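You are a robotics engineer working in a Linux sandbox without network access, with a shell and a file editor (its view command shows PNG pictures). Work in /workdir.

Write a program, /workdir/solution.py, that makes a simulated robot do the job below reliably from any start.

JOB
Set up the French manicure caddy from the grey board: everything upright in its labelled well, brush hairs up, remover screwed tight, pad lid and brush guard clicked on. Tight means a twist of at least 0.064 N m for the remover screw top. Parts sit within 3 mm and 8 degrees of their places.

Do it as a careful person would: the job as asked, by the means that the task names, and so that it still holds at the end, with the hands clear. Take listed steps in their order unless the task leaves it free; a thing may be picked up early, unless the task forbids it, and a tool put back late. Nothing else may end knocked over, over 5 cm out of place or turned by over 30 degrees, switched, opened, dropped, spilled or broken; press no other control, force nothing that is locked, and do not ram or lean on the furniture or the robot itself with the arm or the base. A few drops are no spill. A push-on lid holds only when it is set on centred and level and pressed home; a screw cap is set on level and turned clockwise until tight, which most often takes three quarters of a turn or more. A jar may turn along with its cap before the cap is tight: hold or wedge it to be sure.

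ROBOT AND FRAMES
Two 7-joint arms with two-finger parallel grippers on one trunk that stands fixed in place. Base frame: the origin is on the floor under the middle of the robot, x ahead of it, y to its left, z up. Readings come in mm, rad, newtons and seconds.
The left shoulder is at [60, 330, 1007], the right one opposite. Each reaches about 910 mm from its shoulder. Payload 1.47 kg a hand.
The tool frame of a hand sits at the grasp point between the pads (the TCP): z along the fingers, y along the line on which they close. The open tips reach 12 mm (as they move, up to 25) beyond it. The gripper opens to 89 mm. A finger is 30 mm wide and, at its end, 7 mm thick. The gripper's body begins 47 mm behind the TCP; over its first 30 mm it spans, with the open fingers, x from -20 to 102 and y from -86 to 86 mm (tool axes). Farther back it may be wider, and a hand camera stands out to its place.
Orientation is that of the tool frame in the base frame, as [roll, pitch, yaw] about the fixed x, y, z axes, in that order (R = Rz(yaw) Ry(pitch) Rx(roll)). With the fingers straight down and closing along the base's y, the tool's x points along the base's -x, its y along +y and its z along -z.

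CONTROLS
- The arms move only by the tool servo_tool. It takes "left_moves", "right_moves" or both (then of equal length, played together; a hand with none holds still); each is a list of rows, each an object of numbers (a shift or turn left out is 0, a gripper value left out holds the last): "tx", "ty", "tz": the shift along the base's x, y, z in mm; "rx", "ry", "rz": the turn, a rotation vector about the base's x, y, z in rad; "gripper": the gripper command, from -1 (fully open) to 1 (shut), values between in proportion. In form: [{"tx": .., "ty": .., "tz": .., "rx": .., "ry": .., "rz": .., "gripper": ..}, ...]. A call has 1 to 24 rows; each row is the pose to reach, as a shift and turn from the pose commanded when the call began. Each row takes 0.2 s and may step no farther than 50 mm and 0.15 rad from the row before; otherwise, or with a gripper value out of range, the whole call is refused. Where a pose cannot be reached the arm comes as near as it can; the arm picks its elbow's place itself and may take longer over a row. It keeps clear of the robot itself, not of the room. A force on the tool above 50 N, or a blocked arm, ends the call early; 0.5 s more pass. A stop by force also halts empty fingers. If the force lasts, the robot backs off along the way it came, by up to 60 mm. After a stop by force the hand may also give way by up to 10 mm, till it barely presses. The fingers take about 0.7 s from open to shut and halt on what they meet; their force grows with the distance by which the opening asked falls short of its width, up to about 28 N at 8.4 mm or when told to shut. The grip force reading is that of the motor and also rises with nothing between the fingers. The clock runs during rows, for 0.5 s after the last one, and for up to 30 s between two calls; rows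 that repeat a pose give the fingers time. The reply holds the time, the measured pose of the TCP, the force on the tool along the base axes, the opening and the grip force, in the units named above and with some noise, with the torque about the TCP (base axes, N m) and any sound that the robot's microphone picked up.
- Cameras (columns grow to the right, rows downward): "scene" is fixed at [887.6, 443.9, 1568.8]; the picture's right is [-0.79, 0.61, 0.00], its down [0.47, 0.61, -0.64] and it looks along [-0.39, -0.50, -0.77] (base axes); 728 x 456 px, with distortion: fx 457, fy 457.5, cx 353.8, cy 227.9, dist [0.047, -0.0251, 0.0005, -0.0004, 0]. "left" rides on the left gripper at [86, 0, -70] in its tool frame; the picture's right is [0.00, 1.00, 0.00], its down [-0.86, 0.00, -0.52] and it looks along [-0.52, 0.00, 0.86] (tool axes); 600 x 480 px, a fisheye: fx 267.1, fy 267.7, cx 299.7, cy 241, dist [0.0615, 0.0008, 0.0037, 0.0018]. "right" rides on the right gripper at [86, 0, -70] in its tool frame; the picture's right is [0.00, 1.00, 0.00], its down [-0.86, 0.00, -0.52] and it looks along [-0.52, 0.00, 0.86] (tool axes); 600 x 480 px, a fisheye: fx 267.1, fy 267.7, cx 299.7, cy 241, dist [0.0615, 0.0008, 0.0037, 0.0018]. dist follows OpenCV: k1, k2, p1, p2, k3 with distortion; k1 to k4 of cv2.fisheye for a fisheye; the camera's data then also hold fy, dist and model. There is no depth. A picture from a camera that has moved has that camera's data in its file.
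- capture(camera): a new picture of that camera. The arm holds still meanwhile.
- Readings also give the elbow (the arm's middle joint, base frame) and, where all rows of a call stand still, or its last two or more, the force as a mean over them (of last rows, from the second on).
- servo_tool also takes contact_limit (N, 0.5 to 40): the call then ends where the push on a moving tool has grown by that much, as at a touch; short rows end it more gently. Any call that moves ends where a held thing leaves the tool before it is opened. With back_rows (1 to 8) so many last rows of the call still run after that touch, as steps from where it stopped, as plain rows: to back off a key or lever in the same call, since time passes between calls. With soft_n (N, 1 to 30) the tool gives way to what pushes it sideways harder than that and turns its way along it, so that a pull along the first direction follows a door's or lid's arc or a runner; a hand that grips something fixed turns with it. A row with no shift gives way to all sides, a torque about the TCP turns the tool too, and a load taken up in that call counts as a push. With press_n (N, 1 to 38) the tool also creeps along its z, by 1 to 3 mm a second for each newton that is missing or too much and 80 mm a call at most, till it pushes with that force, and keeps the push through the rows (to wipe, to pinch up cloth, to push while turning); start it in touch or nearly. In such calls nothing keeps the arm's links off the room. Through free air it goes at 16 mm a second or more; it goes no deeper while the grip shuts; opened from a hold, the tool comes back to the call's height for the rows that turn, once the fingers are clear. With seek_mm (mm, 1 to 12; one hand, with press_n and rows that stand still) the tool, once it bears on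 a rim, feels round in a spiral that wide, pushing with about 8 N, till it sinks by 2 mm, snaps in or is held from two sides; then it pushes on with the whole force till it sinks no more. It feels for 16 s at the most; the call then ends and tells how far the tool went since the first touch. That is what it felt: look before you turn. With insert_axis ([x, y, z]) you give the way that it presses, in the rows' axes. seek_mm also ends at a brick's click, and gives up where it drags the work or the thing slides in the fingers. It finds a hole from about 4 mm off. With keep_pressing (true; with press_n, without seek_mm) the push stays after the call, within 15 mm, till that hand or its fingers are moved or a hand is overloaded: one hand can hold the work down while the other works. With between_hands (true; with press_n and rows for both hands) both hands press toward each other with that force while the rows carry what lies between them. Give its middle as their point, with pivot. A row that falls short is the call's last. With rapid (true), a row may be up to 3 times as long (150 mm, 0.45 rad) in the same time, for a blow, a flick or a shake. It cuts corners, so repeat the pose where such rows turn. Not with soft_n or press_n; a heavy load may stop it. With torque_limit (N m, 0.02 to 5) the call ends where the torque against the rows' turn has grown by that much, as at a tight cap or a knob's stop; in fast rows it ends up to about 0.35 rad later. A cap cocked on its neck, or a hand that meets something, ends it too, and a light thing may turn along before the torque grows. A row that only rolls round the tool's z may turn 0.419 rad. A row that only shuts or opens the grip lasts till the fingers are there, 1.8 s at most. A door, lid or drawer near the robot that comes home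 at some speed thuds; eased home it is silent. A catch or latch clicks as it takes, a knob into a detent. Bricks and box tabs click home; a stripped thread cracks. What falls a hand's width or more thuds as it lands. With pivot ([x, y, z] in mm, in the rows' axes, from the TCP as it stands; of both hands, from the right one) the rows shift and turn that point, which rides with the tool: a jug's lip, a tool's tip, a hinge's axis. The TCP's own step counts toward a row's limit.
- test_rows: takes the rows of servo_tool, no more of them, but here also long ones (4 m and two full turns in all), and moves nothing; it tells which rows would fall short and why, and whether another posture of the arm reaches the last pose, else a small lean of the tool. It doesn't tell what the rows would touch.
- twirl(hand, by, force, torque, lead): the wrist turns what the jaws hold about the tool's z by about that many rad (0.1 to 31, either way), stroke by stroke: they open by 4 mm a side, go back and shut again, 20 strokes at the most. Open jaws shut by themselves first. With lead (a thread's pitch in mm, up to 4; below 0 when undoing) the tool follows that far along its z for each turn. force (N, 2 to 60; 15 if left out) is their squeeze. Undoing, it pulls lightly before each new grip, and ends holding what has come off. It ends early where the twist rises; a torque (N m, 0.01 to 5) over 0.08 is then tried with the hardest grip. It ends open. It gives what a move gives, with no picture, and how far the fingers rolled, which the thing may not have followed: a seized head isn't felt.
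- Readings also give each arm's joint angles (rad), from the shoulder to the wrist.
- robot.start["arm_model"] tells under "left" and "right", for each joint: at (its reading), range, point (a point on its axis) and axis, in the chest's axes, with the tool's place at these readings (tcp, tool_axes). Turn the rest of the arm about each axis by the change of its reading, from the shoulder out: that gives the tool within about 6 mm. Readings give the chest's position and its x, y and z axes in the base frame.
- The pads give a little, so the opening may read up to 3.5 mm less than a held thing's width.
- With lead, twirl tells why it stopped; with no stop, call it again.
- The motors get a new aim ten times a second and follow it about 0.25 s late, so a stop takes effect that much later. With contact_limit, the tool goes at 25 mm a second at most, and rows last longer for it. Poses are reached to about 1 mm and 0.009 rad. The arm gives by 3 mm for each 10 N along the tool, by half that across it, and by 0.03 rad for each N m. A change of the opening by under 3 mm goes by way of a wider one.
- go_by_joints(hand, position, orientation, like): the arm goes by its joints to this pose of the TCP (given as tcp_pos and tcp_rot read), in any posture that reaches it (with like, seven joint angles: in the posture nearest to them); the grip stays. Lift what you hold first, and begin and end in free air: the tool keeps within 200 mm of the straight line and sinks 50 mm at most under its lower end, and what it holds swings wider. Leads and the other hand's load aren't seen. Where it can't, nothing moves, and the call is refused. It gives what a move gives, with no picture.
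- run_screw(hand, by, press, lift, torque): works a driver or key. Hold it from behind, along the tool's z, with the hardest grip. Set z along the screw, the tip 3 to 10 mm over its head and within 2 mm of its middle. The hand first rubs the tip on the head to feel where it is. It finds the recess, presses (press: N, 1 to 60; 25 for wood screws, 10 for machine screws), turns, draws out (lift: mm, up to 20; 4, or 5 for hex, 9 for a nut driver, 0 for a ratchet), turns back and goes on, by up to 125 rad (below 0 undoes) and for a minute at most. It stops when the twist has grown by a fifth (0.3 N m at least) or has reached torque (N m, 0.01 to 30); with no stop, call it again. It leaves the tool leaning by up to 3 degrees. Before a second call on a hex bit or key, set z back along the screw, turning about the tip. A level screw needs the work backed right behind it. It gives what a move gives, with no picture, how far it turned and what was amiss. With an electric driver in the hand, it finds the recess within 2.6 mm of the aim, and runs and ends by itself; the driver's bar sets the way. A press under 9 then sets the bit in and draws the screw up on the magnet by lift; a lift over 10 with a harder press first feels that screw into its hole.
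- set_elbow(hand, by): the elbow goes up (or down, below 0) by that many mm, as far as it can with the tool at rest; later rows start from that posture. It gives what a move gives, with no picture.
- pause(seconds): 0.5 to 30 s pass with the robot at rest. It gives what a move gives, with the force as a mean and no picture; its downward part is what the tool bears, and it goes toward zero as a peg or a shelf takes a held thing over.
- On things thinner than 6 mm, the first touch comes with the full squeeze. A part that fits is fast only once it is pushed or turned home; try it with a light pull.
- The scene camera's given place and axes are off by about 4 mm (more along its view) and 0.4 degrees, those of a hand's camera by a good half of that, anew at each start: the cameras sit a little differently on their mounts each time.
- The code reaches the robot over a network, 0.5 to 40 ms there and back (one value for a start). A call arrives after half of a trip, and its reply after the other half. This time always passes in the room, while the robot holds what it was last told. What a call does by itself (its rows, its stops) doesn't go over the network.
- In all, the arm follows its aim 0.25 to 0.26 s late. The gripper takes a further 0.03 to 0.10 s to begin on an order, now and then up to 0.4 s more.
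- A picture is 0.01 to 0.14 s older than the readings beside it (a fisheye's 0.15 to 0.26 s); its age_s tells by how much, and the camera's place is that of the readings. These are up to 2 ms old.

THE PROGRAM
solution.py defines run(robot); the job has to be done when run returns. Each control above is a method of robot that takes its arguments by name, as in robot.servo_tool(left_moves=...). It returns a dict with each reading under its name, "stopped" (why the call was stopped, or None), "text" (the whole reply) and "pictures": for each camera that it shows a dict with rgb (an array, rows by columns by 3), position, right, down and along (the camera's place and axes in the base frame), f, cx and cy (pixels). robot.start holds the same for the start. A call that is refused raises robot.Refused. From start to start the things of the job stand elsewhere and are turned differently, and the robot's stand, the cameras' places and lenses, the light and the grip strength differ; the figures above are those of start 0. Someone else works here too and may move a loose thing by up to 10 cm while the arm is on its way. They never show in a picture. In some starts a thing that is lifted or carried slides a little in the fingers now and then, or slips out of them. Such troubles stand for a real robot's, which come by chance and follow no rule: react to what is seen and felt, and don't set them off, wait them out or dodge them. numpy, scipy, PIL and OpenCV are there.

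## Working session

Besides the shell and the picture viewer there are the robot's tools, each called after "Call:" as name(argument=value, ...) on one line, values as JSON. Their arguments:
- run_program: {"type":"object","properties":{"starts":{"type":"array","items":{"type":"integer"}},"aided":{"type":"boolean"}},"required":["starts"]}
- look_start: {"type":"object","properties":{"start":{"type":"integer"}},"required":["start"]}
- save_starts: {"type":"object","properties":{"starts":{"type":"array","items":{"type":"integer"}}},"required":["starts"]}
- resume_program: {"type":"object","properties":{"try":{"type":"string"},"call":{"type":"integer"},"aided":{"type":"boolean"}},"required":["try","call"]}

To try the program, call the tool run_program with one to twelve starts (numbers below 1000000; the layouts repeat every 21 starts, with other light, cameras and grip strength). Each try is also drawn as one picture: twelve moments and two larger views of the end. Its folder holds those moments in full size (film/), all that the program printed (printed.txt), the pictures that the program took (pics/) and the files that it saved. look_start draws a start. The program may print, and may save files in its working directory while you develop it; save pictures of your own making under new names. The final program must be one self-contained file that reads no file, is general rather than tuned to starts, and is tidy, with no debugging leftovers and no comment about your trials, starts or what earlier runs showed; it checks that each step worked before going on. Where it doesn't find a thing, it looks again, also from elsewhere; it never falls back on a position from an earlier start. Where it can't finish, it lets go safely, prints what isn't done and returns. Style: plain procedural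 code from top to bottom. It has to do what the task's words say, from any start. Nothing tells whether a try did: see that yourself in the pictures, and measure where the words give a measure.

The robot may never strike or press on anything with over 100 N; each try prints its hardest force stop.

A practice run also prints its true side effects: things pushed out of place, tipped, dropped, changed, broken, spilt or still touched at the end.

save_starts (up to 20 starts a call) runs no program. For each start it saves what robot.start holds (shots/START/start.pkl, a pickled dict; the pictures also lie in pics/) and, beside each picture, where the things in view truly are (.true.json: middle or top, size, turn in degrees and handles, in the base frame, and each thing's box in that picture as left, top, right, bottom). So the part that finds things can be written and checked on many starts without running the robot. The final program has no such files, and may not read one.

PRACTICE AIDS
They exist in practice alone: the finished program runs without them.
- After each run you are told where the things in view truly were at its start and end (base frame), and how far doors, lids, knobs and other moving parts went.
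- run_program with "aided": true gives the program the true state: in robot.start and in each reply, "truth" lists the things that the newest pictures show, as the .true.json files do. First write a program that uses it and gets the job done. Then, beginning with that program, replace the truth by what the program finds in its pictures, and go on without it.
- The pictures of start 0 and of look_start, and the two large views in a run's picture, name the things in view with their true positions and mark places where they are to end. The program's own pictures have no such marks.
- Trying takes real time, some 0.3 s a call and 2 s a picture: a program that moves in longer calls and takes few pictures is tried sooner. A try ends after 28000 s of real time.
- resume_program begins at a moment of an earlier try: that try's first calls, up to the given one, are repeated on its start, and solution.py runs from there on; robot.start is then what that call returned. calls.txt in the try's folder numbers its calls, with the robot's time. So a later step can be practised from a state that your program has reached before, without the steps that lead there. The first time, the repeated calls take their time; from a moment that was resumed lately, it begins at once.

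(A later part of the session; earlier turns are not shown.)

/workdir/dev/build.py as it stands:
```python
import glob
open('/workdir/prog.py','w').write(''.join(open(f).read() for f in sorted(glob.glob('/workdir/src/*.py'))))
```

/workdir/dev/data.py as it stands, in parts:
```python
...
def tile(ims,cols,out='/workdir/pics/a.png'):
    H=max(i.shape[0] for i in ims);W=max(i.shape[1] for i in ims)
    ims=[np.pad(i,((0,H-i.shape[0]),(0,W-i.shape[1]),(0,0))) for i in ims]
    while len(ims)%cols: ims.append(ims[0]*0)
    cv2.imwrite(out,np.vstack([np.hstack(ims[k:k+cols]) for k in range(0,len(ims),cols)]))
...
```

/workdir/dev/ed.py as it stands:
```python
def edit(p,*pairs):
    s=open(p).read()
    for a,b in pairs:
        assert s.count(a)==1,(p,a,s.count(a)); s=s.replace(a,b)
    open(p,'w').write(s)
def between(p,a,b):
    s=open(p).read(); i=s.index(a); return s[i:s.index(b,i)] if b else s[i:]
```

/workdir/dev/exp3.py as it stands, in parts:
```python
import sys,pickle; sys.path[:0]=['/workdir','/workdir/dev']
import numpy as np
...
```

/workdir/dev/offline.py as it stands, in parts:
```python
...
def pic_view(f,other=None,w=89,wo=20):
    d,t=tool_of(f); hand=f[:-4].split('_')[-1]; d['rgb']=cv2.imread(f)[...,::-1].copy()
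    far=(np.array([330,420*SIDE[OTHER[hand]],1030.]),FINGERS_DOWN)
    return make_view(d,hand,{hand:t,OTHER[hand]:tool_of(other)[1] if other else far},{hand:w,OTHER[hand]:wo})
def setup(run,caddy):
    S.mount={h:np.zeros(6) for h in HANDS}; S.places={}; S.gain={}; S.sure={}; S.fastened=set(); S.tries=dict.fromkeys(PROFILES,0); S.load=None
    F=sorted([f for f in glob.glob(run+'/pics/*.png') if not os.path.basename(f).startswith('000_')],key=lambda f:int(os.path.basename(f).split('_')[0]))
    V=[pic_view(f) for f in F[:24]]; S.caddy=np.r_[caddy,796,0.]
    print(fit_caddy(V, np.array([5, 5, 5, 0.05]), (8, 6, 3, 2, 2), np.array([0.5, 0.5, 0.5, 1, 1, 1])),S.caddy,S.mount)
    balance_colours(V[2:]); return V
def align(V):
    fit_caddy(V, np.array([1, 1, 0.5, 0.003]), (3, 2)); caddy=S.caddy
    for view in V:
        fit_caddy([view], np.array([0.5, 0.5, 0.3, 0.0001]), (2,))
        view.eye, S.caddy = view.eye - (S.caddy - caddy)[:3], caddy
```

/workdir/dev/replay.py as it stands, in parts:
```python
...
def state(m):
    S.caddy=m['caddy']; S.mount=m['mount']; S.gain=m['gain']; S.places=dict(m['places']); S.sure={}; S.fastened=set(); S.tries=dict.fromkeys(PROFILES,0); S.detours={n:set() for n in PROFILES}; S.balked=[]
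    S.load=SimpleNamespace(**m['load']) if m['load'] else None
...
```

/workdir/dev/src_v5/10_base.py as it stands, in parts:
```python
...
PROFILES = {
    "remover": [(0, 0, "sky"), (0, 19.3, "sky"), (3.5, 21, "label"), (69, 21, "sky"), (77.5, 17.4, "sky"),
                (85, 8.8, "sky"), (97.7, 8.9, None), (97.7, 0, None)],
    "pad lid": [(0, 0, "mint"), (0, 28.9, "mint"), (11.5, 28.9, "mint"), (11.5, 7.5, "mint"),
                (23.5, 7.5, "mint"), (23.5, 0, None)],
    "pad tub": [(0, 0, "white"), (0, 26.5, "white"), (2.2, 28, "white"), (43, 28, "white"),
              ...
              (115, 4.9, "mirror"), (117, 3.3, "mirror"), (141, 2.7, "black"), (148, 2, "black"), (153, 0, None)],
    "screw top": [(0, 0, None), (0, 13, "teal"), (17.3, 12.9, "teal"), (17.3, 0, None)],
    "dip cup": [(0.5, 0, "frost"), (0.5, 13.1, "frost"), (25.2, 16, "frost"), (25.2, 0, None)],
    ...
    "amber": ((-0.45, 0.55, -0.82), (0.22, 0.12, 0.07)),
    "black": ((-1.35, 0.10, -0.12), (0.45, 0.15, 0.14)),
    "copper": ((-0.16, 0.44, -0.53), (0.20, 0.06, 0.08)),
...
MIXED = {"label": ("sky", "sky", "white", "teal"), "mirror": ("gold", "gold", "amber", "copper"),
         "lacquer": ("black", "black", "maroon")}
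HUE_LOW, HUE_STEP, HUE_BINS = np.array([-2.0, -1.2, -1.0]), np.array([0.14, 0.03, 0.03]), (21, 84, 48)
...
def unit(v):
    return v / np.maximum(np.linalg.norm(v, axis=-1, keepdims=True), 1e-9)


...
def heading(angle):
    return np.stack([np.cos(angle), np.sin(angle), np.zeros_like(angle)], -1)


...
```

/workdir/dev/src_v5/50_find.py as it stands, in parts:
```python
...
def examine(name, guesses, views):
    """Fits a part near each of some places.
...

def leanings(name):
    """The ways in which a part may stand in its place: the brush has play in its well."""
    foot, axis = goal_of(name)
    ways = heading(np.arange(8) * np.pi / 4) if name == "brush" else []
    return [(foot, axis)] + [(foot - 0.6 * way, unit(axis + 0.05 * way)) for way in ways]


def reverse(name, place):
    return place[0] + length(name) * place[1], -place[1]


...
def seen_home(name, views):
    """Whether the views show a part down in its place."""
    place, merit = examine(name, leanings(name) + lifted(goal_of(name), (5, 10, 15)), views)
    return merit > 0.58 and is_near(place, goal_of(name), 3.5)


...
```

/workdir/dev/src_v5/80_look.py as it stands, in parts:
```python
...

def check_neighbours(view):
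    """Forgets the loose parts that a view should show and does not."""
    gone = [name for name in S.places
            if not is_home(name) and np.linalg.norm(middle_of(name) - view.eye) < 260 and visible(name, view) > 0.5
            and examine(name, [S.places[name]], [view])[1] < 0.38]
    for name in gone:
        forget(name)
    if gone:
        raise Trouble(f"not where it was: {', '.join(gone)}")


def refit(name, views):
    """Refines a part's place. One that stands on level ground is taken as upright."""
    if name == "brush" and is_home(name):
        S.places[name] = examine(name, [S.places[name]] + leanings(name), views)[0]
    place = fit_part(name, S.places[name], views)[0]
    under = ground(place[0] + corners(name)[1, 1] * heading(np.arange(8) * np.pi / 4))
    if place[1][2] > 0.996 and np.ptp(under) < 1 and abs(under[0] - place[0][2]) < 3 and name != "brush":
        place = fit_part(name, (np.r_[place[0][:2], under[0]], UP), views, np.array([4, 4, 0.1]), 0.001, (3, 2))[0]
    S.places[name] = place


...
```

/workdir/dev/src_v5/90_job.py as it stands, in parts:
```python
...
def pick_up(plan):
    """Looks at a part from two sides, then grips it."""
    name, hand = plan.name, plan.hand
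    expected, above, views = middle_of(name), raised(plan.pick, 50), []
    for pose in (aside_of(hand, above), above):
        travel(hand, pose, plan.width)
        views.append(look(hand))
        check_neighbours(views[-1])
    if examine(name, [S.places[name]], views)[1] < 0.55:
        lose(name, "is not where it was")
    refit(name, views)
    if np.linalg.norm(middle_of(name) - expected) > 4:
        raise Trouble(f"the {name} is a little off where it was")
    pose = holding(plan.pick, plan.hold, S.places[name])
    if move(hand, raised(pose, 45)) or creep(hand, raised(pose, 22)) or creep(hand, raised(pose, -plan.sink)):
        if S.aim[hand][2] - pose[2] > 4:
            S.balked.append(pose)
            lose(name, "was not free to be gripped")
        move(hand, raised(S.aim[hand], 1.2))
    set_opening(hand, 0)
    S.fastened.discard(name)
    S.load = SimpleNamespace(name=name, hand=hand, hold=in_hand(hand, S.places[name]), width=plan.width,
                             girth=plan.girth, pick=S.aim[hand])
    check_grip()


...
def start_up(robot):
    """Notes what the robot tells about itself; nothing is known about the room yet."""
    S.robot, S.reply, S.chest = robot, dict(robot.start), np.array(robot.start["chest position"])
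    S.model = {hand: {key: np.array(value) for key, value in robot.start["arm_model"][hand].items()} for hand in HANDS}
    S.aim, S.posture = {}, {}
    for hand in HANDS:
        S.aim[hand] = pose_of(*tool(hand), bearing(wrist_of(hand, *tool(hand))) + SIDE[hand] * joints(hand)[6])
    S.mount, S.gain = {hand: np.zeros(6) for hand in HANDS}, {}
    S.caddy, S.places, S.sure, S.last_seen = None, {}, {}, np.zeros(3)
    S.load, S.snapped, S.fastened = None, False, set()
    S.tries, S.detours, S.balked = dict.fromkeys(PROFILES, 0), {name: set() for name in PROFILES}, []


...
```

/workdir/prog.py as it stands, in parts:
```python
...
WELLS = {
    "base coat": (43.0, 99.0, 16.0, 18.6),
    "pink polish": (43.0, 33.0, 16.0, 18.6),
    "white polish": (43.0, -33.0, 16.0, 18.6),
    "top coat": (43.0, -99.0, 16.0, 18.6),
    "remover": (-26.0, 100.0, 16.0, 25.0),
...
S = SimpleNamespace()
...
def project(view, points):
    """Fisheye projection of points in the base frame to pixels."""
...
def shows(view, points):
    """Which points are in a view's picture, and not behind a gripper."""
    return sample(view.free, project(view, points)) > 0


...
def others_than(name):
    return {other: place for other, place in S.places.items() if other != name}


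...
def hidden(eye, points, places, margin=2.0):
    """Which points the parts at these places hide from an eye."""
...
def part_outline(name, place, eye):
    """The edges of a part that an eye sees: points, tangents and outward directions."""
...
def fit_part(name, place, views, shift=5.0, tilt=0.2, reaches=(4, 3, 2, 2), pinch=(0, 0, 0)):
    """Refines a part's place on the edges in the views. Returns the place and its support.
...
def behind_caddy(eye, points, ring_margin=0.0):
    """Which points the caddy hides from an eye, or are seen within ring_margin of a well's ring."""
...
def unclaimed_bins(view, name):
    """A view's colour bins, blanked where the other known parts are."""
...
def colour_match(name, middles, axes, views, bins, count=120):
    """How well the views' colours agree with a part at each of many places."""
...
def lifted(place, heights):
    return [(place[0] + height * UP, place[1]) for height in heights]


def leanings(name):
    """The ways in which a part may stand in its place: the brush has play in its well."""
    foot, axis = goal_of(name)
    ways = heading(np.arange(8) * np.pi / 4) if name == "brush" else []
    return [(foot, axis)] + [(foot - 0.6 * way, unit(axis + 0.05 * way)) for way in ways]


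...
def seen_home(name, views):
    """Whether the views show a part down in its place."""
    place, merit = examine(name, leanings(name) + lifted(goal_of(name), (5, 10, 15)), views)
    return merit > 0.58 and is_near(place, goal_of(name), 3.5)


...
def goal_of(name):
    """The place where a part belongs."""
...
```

```bash
cd /workdir && cat > dev/t36.py <<'E'
from offline import *
run='/workdir/runs/022_start106'; setup(run,[547,100]); P=run+'/pics/'
S.places={n:goal_of(n) for n in WELLS}
V=[pic_view(P+'386_left.png',P+'387_right.png',25,20),pic_view(P+'387_right.png',P+'386_left.png',20,25)]; align(V); print(S.caddy)
bins=[unclaimed_bins(v,'brush') for v in V]
for g in leanings('brush')+lifted(goal_of('brush'),(5,10,15)):
    pl,s=fit_part('brush',g,V,np.array([4,4,6]),0.12); m=colour_match('brush',(pl[0]+pl[1]*76)[None],pl[1][None],V,bins)[0]
    print('%.2f %.2f'%(s,m),pl[0]-goal_of('brush')[0],pl[1])
print(seen_home('brush',V))
ims=[]
for v in V:
    im=v.image[...,::-1].copy(); im[v.free==0]//=2
    pts=part_outline('brush',S.places['brush'],v.eye)[0]
    keep=shows(v, pts) & ~hidden(v.eye, pts, others_than('brush')) & ~behind_caddy(v.eye, pts, 3.0)
    im=cv2.resize(im,None,fx=1.5,fy=1.5)
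    for q in project(v,pts[keep]): cv2.circle(im,tuple(np.int32(q*1.5+.75).tolist()),0,(0,255,0),-1)
    ims.append(im)
tile(ims,2,'/tmp/a.png')
E
OMP_NUM_THREADS=1 python3 dev/t36.py
```

```text
0.8357560134572012 [547.37 100.26 796.63  -0.  ] {'left': array([ 0.11, -1.69, -0.83, -1.56,  0.95,  3.11]), 'right': array([-0.99,  0.41,  4.77, -1.67, -1.3 ,  0.98])}
[546.91  99.95 796.78  -0.  ]
0.67 0.07 [-0.67 -0.76 -0.37] [0.   0.01 1.  ]
0.40 -0.21 [-2.68  0.07 -0.12] [ 0.06 -0.    1.  ]
0.41 -0.08 [-1.56  0.53  0.99] [0.03 0.03 1.  ]
0.57 -0.12 [ 0.01  0.65 -0.66] [0.01 0.04 1.  ]
0.31 -0.11 [ 1.95 -0.94 -0.21] [-0.05  0.04  1.  ]
0.42 -0.05 [ 2.15 -0.7  -0.09] [-0.06  0.    1.  ]
0.48 0.02 [0.62 1.28 0.  ] [-0.02 -0.05  1.  ]
0.47 -0.04 [-0.48  1.85  0.07] [-0.   -0.05  1.  ]
0.33 -0.22 [-1.7   2.92 -0.46] [ 0.04 -0.05  1.  ]
0.70 0.07 [-0.73  0.09  5.11] [ 0.01 -0.    1.  ]
0.67 0.08 [-0.82 -0.53 10.12] [0.01 0.   1.  ]
0.69 -0.06 [-0.58  0.04 14.97] [ 0. -0.  1.]
True
```

View /tmp/a.png

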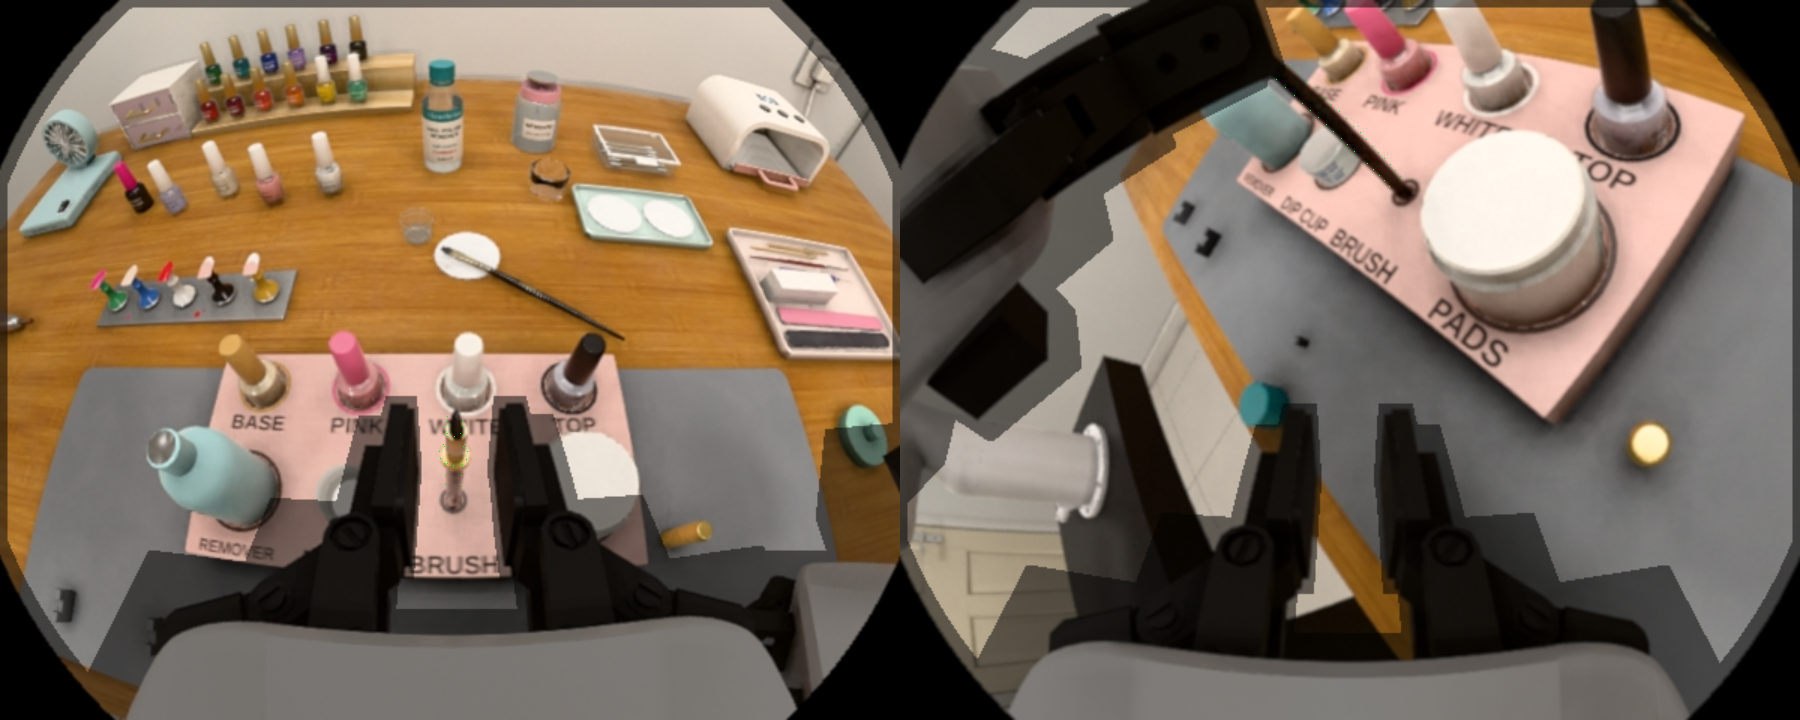

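```bash
cd /workdir && grep -n "leanings" src/*.py && python3 - <<'E'
import sys; sys.path.insert(0,'/workdir/dev'); from ed import *
edit('src/10_base.py',
 ('(0, 13, "teal"), (17.3, 12.9, "teal")','(0, 13, "teal"), (17.3, 12.9, "sheen")'),
 ('''    "black": ((''','''    "aqua": ((0.05, -0.40, 0.01), (0.25, 0.08, 0.03)),
    "black": (('''),
 ('''         "lacquer": ("black", "black", "maroon")}''','''         "lacquer": ("black", "black", "maroon"), "sheen": ("teal", "teal", "aqua")}'''))
edit('src/50_find.py',
 (between('src/50_find.py','def leanings','def reverse'),'''def stances(name):
    """The ways in which a part may stand at its place: the brush may lean, the others may not be fully down."""
    foot, axis = goal_of(name)
    if name != "brush":
        return lifted((foot, axis), (0, 5, 10, 15))
    return [(foot, axis)] + [(foot - 0.6 * way, unit(axis + 0.05 * way)) for way in heading(np.arange(8) * np.pi / 4)]


'''),
 ('leanings(name) + lifted(goal_of(name), (5, 10, 15))','stances(name)'))
edit('src/80_look.py',
 ('[S.places[name]] + leanings(name)','[S.places[name]] + stances(name)'),
 ('''def check_neighbours(view):''','''def is_missing(name, views, least, lenience):
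    """Whether the views fail to show a part with the least merit asked for.

    Less is asked, by lenience, for each time that it was missed in this spot and then found here after all.
    """
    foot = S.places[name][0]
    mistakes = sum(np.linalg.norm(foot - spot) < 5 for spot in S.missed[name])
    missing = examine(name, [S.places[name]], views)[1] < least - lenience * mistakes
    if missing:
        S.missed[name].append(foot)
    return missing


def check_neighbours(view):'''),
 ('''            and examine(name, [S.places[name]], [view])[1] < 0.38]''','''            and is_missing(name, [view], 0.38, 0.4)]'''))
edit('src/90_job.py',
 ('''    if examine(name, [S.places[name]], views)[1] < 0.55:''','''    if is_missing(name, views, 0.55, 0.12 if S.sure[name] > 0.5 else 0):'''),
 ('''    S.tries, S.detours, S.balked = dict.fromkeys(PROFILES, 0), {name: set() for name in PROFILES}, []
''','''    S.tries, S.detours = dict.fromkeys(PROFILES, 0), {name: set() for name in PROFILES}
    S.missed, S.balked = {name: [] for name in PROFILES}, []
'''))
E
sed -i "s/S.balked=\[\]/S.balked=[]; S.missed={n:[] for n in PROFILES}/" dev/replay.py
OMP_NUM_THREADS=1 python3 dev/t37.py | head -7 | cut -c1-100
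(OMP_NUM_THREADS=1 python3 dev/t19.py runs/016_* > /tmp/r1.txt 2>&1 &) ; OMP_NUM_THREADS=1 python3 dev/t19.py runs/018_* > /tmp/r2.txt 2>&1; sleep 10; cat /tmp/r1.txt /tmp/r2.txt
```

```text
src/50_find.py:176:def leanings(name):
src/50_find.py:211:    place, merit = examine(name, leanings(name) + lifted(goal_of(name), (5, 10, 15)), views)
src/80_look.py:123:        S.places[name] = examine(name, [S.places[name]] + leanings(name), views)[0]
0.8333660871524445 [546.39  50.04 796.1    0.  ] {'left': array([-0.16, -2.1 ,  0.61,  1.69,  2.18, 
354_right [ 466.7  -224.84  982.49] 232.54200406780274 1.0 1.1018120326674354 (array([ 513.64, -303.
357_right [ 511.4  -301.14  975.  ] 206.37093862190702 1.0 0.9055879681087349 (array([ 513.47, -303.
384_right [ 481.57 -305.04  975.59] 209.4791952167042 1.0 0.6067973130085809 (array([ 513.88, -302.9
388_right [ 563.28 -100.44 1020.96] 327.29168071177503 1.0 1.0893180120507746 (array([ 513.67, -303.
407_right [ 481.08 -305.25  975.49] 209.45262512146346 1.0 0.6704683221124828 (array([ 513.94, -303.
430_right [ 480.28 -305.15  975.57] 209.66445627943804 1.0 0.5497132324866596 (array([ 514.  , -303.
60 10 15s 0.75; 0.78; 0.77; 0.77; 0.70; 0.77; 0.78; 0.74; 0.82; 0.88; 0.77
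61 12 13s 0.72; 0.80; 0.76; 0.74; 0.68; 0.72; 0.77; 0.67; 0.76; 0.86; 0.80
62 12 12s 0.80; 0.81; 0.79; 0.76; 0.67; 0.74; 0.71; 0.69; 0.83; 0.89; 0.73
64 10 9s 0.78; 0.82; 0.75; 0.78; 0.67; 0.75; 0.78; 0.62; 0.86; 0.90; 0.68
69 12 11s 0.79; 0.85; 0.78; 0.69; 0.71; 0.77; 0.81; 0.69; 0.76; 0.88; 0.74
70 12 10s 0.76; 0.84; 0.79; 0.67; 0.65; 0.70; 0.74; 0.71; 0.80; 0.74; 0.71
71 11 14s 0.75; 0.80; 0.75; 0.73; 0.65; 0.72; 0.78; 0.68; 0.85; 0.85; 0.76
72 10 9s 0.74; 0.82; 0.79; 0.78; 0.70; 0.77; 0.75; 0.68; 0.74; 0.82; 0.79
74 12 15s 0.77; 0.82; 0.76; 0.74; 0.64; 0.75; 0.72; 0.69; 0.82; 0.86; 0.84
75 12 12s 0.82; 0.82; 0.79; 0.72; 0.58; 0.71; 0.75; 0.64; 0.79; 0.81; 0.75
76 12 14s 0.77; 0.81; 0.79; 0.72; 0.63; 0.73; 0.72; 0.68; 0.85; 0.81; 0.77
77 12 15s 0.73; 0.77; 0.75; 0.75; 0.41; 0.72; 0.77; 0.65; 0.85; 0.83; 0.76
78 12 11s 0.71; 0.75; 0.75; 0.76; 0.63; 0.76; 0.77; 0.67; 0.72; 0.85; 0.67
79 10 10s 0.71; 0.83; 0.77; 0.74; 0.76; 0.72; 0.81; 0.69; 0.74; 0.79; 0.75
80 12 14s 0.71; 0.74; 0.75; 0.70; 0.46; 0.68; 0.78; 0.60; 0.84; 0.65; 0.75
81 10 10s 0.79; 0.84; 0.57; 0.76; 0.67; 0.73; 0.74; 0.64; 0.88; 0.87; 0.78
```

```bash
cd /workdir && for s in 103 104 109 110; do echo "== $s"; ls runs/022_start$s/pics | grep png | awk -F_ '$1>=90' | sed 's/.png//; s/_left/l/; s/_right/r/' | tr '\n' ' '; echo; done
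```

```text
== 103
090l 094l 098l 102l 108l 111l 127l 128r 142l 143r 151l 155l 169l 172l 176l 179l 183l 187l 195l 200l 203l 206l 209l 214l 218l 226l 229l 242l 243r 257l 258r 266l 269l 283l 284r 294l 295r 304l 308l 322l 323r 333l 334r 343r 346r 358r 359l 371r 372l 379r 382r 396r 397l 411r 412l 420r 423r 436r 437l 446r 447l 454l 457l 469l 470r 480l 481r 488l 491l 505l 506r 516l 517r 557l 562r 565r 578r 579l 594r 595l 602l 605l 618l 619r 634l 635r 641l 644l 648r 651r 
== 104
091l 094l 098l 105l 108l 124l 127l 130l 133l 137l 140l 146l 149l 163l 164r 178l 179r 187l 190l 203l 204r 215l 216r 224l 227l 241l 242r 255l 256r 267l 270l 284l 285r 296l 297r 304r 307r 321r 322l 331r 332l 339l 342l 355l 356r 365l 366r 372r 376r 388r 389l 399r 400l 408l 411l 425l 426r 437l 438r 445r 448r 459r 460l 470r 471l 479l 482l 495l 496r 543l 548r 551r 565r 566l 578r 579l 587l 590l 603l 604r 617l 618r 624l 627l 632r 635r 
== 109
090l 094l 097l 100l 109l 112l 126l 127r 138l 139r 147l 150l 164l 165r 177l 178r 185l 188l 201l 202r 212l 213r 221l 224l 237l 238r 249l 250r 258l 261l 274l 275r 285l 286r 293l 296l 310l 311r 321l 322r 331r 335r 347r 348l 360r 361l 367l 370l 383l 384r 393l 394r 401r 404r 415r 416l 425r 426l 434l 437l 451l 452r 492l 498r 502r 515r 516l 528r 529l 539r 542r 554r 555l 568r 569l 574l 577l 582r 585r 
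== 110
090l 093l 097l 100l 113l 116l 130l 131r 146l 147r 154l 158l 171l 172r 182l 183r 191l 194l 208l 209r 219l 220r 227l 230l 245l 246r 254l 255r 264l 267l 280l 281r 293l 294r 300l 304l 317l 318r 333l 334r 342r 345r 356r 360r 363r 366r 369r 372r 377r 380r 393r 394l 406r 407l 413l 416l 430l 431r 445l 446r 455l 458l 472l 473r 485l 486r 527l 532r 535r 548r 549l 559r 560l 568l 572l 584l 585r 600l 601r 607l 610l 614r 617r 
```

```bash
cd /workdir && python3 - <<'E'
import glob,re,collections,numpy as np
D=collections.defaultdict(list)
for f in sorted(glob.glob('runs/01[68]_*/log.txt')):
    on=False
    for l in open(f):
        if l.startswith('#'): on='capture' in l and 'pick_up' in l
        m=re.match(r'    examine (.*?) (-?\d\.\d\d) moved',l)
        if m and on: D[m.group(1)].append((float(m.group(2)),f[-10:-8]))
for n in D: print(n,len(D[n]),sorted(D[n])[:7])
import cv2
fs=['342_right','345_right','356_right','377_right']
ims=[cv2.imread(f'runs/022_start110/pics/{f}.png') for f in fs]
cv2.imwrite('/tmp/a.png',cv2.resize(np.hstack(ims),None,fx=.7,fy=.7,interpolation=cv2.INTER_AREA))
E
```

```text
base coat 58 [(0.9, '75'), (0.91, '75'), (0.93, '76'), (0.94, '74'), (0.94, '75'), (0.94, '76'), (0.94, '78')]
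white polish 77 [(0.86, '75'), (0.91, '75'), (0.92, '81'), (0.93, '78'), (0.95, '81'), (0.97, '76'), (0.97, '81')]
top coat 78 [(0.72, '75'), (0.74, '61'), (0.74, '75'), (0.75, '80'), (0.78, '79'), (0.79, '77'), (0.79, '80')]
dip cup 66 [(0.91, '79'), (0.98, '80'), (1.02, '79'), (1.03, '80'), (1.04, '75'), (1.04, '77'), (1.05, '75')]
pink polish 64 [(0.82, '75'), (0.89, '81'), (0.9, '81'), (0.93, '80'), (0.95, '78'), (0.95, '81'), (0.96, '74')]
brush 99 [(0.8, '75'), (0.81, '75'), (0.84, '75'), (0.85, '76'), (0.86, '80'), (0.87, '76'), (0.87, '76')]
remover 54 [(0.85, '80'), (0.86, '80'), (0.87, '77'), (0.87, '80'), (0.91, '74'), (0.91, '76'), (0.92, '77')]
pad lid 87 [(0.62, '60'), (0.64, '60'), (0.7, '60'), (0.71, '60'), (0.74, '60'), (0.95, '80'), (0.96, '80')]
brush guard 116 [(0.49, '71'), (0.56, '78'), (0.63, '78'), (0.83, '69'), (0.83, '78'), (0.83, '80'), (0.85, '70')]
pad tub 70 [(0.76, '74'), (0.78, '78'), (0.8, '60'), (0.82, '78'), (0.82, '79'), (0.85, '79'), (0.87, '79')]
screw top 78 [(0.79, '75'), (0.83, '75'), (0.83, '75'), (0.89, '62'), (0.89, '75'), (0.89, '75'), (0.9, '74')]
```

View /tmp/a.png

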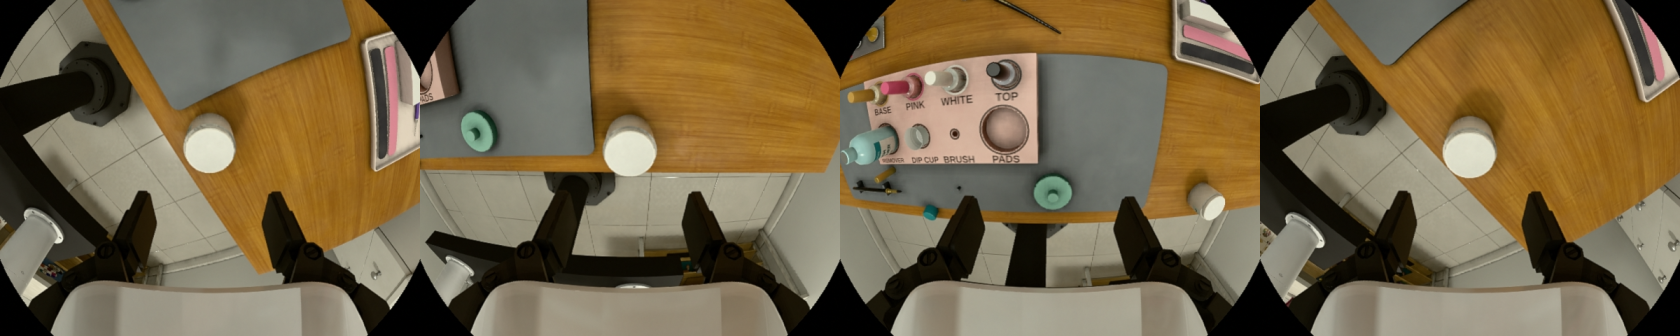

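```bash
cd /workdir && python3 dev/build.py && python3 dev/lint.py prog.py; cp prog.py solution.py && cp -r src dev/src_v6 && diff runs/022_start107/solution.py solution.py | grep '^>'
```

```text
S attrs used once: []
no docstring: ['run']
>     "screw top": [(0, 0, None), (0, 13, "teal"), (17.3, 12.9, "sheen"), (17.3, 0, None)],
>     "aqua": ((0.05, -0.40, 0.01), (0.25, 0.08, 0.03)),
>          "lacquer": ("black", "black", "maroon"), "sheen": ("teal", "teal", "aqua")}
> def stances(name):
>     """The ways in which a part may stand at its place: the brush may lean, the others may not be fully down."""
>     if name != "brush":
>         return lifted((foot, axis), (0, 5, 10, 15))
>     return [(foot, axis)] + [(foot - 0.6 * way, unit(axis + 0.05 * way)) for way in heading(np.arange(8) * np.pi / 4)]
>     place, merit = examine(name, stances(name), views)
> def is_missing(name, views, least, lenience):
>     """Whether the views fail to show a part with the least merit asked for.
> 
>     Less is asked, by lenience, for each time that it was missed in this spot and then found here after all.
>     """
>     foot = S.places[name][0]
>     mistakes = sum(np.linalg.norm(foot - spot) < 5 for spot in S.missed[name])
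>     missing = examine(name, [S.places[name]], views)[1] < least - lenience * mistakes
>     if missing:
>         S.missed[name].append(foot)
>     return missing
> 
> 
>             and is_missing(name, [view], 0.38, 0.4)]
>         S.places[name] = examine(name, [S.places[name]] + stances(name), views)[0]
>     if is_missing(name, views, 0.55, 0.12 if S.sure[name] > 0.5 else 0):
>     S.tries, S.detours = dict.fromkeys(PROFILES, 0), {name: set() for name in PROFILES}
>     S.missed, S.balked = {name: [] for name in PROFILES}, []
```

Call:
run_program(starts=[107,106])

```text
start 107: the program ran to its end; ended at 771 s after 538 calls; force stops 0; side effects: none; picture: runs/023_start107/film.png
truly, at the start (base frame, mm): new white polish middle [512.0, 313.0, 800.0], turned -138.0 degrees; new top coat middle [517.0, 432.0, 774.0], turned 4.0 degrees; new base coat middle [404.0, 111.0, 800.0], turned 95.0 degrees; new pink polish middle [546.0, 435.0, 794.0], turned -166.0 degrees; new remover middle [541.0, -132.0, 815.0], turned 175.0 degrees; dip cup middle [594.0, 232.0, 779.0], turned 20.0 degrees; pad tub middle [427.0, -301.0, 786.0], turned 74.0 degrees; filbert brush middle [420.0, 245.0, 781.0], turned 2.0 degrees; remover screw top middle [514.0, -303.0, 769.0], turned 99.0 degrees; pad tub lid middle [407.0, 41.0, 779.0], turned 156.0 degrees; brush guard middle [584.0, 318.0, 789.0], turned 77.0 degrees; grey work board middle [500.0, 50.0, 771.0], turned -90.0 degrees; caddy block middle [547.0, 50.0, 781.0], turned -90.0 degrees
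truly, at the end (base frame, mm): new white polish middle [591.0, 17.0, 814.0], turned -168.0 degrees; new top coat middle [591.0, -49.0, 814.0], turned 157.0 degrees; new base coat middle [591.0, 149.0, 814.0], turned 105.0 degrees; new pink polish middle [591.0, 83.0, 814.0], turned 157.0 degrees; new remover middle [521.0, 151.0, 829.0], turned 167.0 degrees; dip cup middle [522.0, 83.0, 800.0], turned 19.0 degrees; pad tub middle [523.0, -44.0, 806.0], turned 114.0 degrees; filbert brush middle [522.0, 25.0, 849.0], turned -24.0 degrees; remover screw top middle [521.0, 151.0, 873.0], turned 30.0 degrees; pad tub lid middle [523.0, -44.0, 836.0], turned 146.0 degrees; brush guard middle [522.0, 26.0, 912.0], turned 40.0 degrees; emery board middle [652.0, -380.0, 766.0], turned -89.0 degrees; emery board middle [677.0, -383.0, 766.0], turned -91.0 degrees; sanding bit middle [675.0, 505.0, 771.0], turned to -0.0 degrees (shut 0.0, open 360.0); practice nail with the green peg middle [695.0, 363.0, 784.0], turned -97.0 degrees
truly, parts that move: left table drawer slides from 0 (shut) to 300 (open) mm: 0 at the start, 0 to 0 on the way, 0 at the end; right table drawer slides from 0 (shut) to 300 (open) mm: 0 at the start, 0 to 0 on the way, 0 at the end; clean-up brush bristles turns from -65 (shut) to 65 (open) degrees: 0 at the start, 0 to 0 on the way, 0 at the end; sanding bit turns from 0 (shut) to 360 (open) degrees: -0 at the start, -0 to -0 on the way, -0 at the end; electric nail file switch turns from -12 (shut) to 12 (open) degrees: -12 at the start, -12 to -12 on the way, -12 at the end
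base coat: left hand, to its place
pink polish: left hand, to its place
white polish: left hand, to its place
top coat: left hand, to a free spot
top coat: right hand, to its place
remover: right hand, to its place
dip cup: left hand, to its place
pad tub: right hand, to its place
brush: left hand, to its place
screw top: right hand, to its place
pad lid: right hand, to its place
brush guard: left hand, to its place
The caddy is set up.

start 106: the program ran to its end; ended at 730 s after 519 calls; force stops 0; side effects: none; picture: runs/023_start106/film.png
truly, at the start (base frame, mm): new white polish middle [463.0, 343.0, 800.0], turned 113.0 degrees; new top coat middle [381.0, 162.0, 800.0], turned 33.0 degrees; new base coat middle [521.0, 282.0, 800.0], turned 94.0 degrees; new pink polish middle [526.0, 462.0, 794.0], turned -70.0 degrees; new remover middle [505.0, -121.0, 815.0], turned 162.0 degrees; dip cup middle [467.0, 416.0, 779.0], turned 24.0 degrees; pad tub middle [388.0, -94.0, 792.0], turned 58.0 degrees; filbert brush middle [420.0, 295.0, 781.0], turned 2.0 degrees; remover screw top middle [382.0, 91.0, 775.0], turned 159.0 degrees; pad tub lid middle [548.0, -298.0, 772.0], turned -143.0 degrees; brush guard middle [493.0, -65.0, 789.0], turned 172.0 degrees; caddy block middle [547.0, 100.0, 781.0], turned -90.0 degrees; grey work board middle [500.0, 100.0, 771.0], turned -90.0 degrees; clean-up brush middle [692.0, 6.0, 764.0], turned 58.0 degrees; cotton pad middle [738.0, 61.0, 761.0], its own corners [[717.0, 82.0, 761.0], [717.0, 41.0, 761.0], [758.0, 41.0, 761.0], [758.0, 82.0, 761.0]], 100% lying open; buffer block middle [708.0, -285.0, 776.0], turned -88.0 degrees
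truly, at the end (base frame, mm): new white polish middle [591.0, 67.0, 814.0], turned 83.0 degrees; new top coat middle [590.0, 0.0, 814.0], turned 9.0 degrees; new base coat middle [591.0, 199.0, 814.0], turned 95.0 degrees; new pink polish middle [591.0, 133.0, 814.0], turned -111.0 degrees; new remover middle [521.0, 201.0, 829.0], turned 177.0 degrees; dip cup middle [521.0, 132.0, 800.0], turned -38.0 degrees; pad tub middle [524.0, 6.0, 806.0], turned 84.0 degrees; filbert brush middle [521.0, 75.0, 848.0], turned 10.0 degrees; remover screw top middle [521.0, 201.0, 873.0], turned 142.0 degrees; pad tub lid middle [524.0, 6.0, 836.0], turned -100.0 degrees; brush guard middle [521.0, 75.0, 912.0], turned -146.0 degrees; emery board middle [652.0, -330.0, 766.0], turned -89.0 degrees; practice nail with the green peg middle [695.0, 413.0, 784.0], turned -97.0 degrees; practice nail with the blue peg middle [695.0, 369.0, 784.0], turned -93.0 degrees; emery board middle [677.0, -333.0, 766.0], turned -91.0 degrees; grey work board middle [500.0, 100.0, 771.0], turned -90.0 degrees
truly, parts that move: right table drawer slides from 0 (shut) to 300 (open) mm: 0 at the start, 0 to 0 on the way, 0 at the end; left table drawer slides from 0 (shut) to 300 (open) mm: 0 at the start, 0 to 0 on the way, 0 at the end; clean-up brush bristles turns from -65 (shut) to 65 (open) degrees: 0 at the start, 0 to 0 on the way, 0 at the end; sanding bit turns from 0 (shut) to 360 (open) degrees: -0 at the start, -0 to -0 on the way, -0 at the end; electric nail file switch turns from -12 (shut) to 12 (open) degrees: -12 at the start, -12 to -12 on the way, -12 at the end
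base coat: left hand, to its place
pink polish: left hand, to its place
white polish: left hand, to its place
top coat: right hand, to its place
remover: left hand, to its place
dip cup: left hand, to its place
pad tub: left hand, to its place
brush: left hand, to its place
screw top: left hand, to its place
pad lid: right hand, to its place
brush guard: left hand, to its place
The caddy is set up.
```

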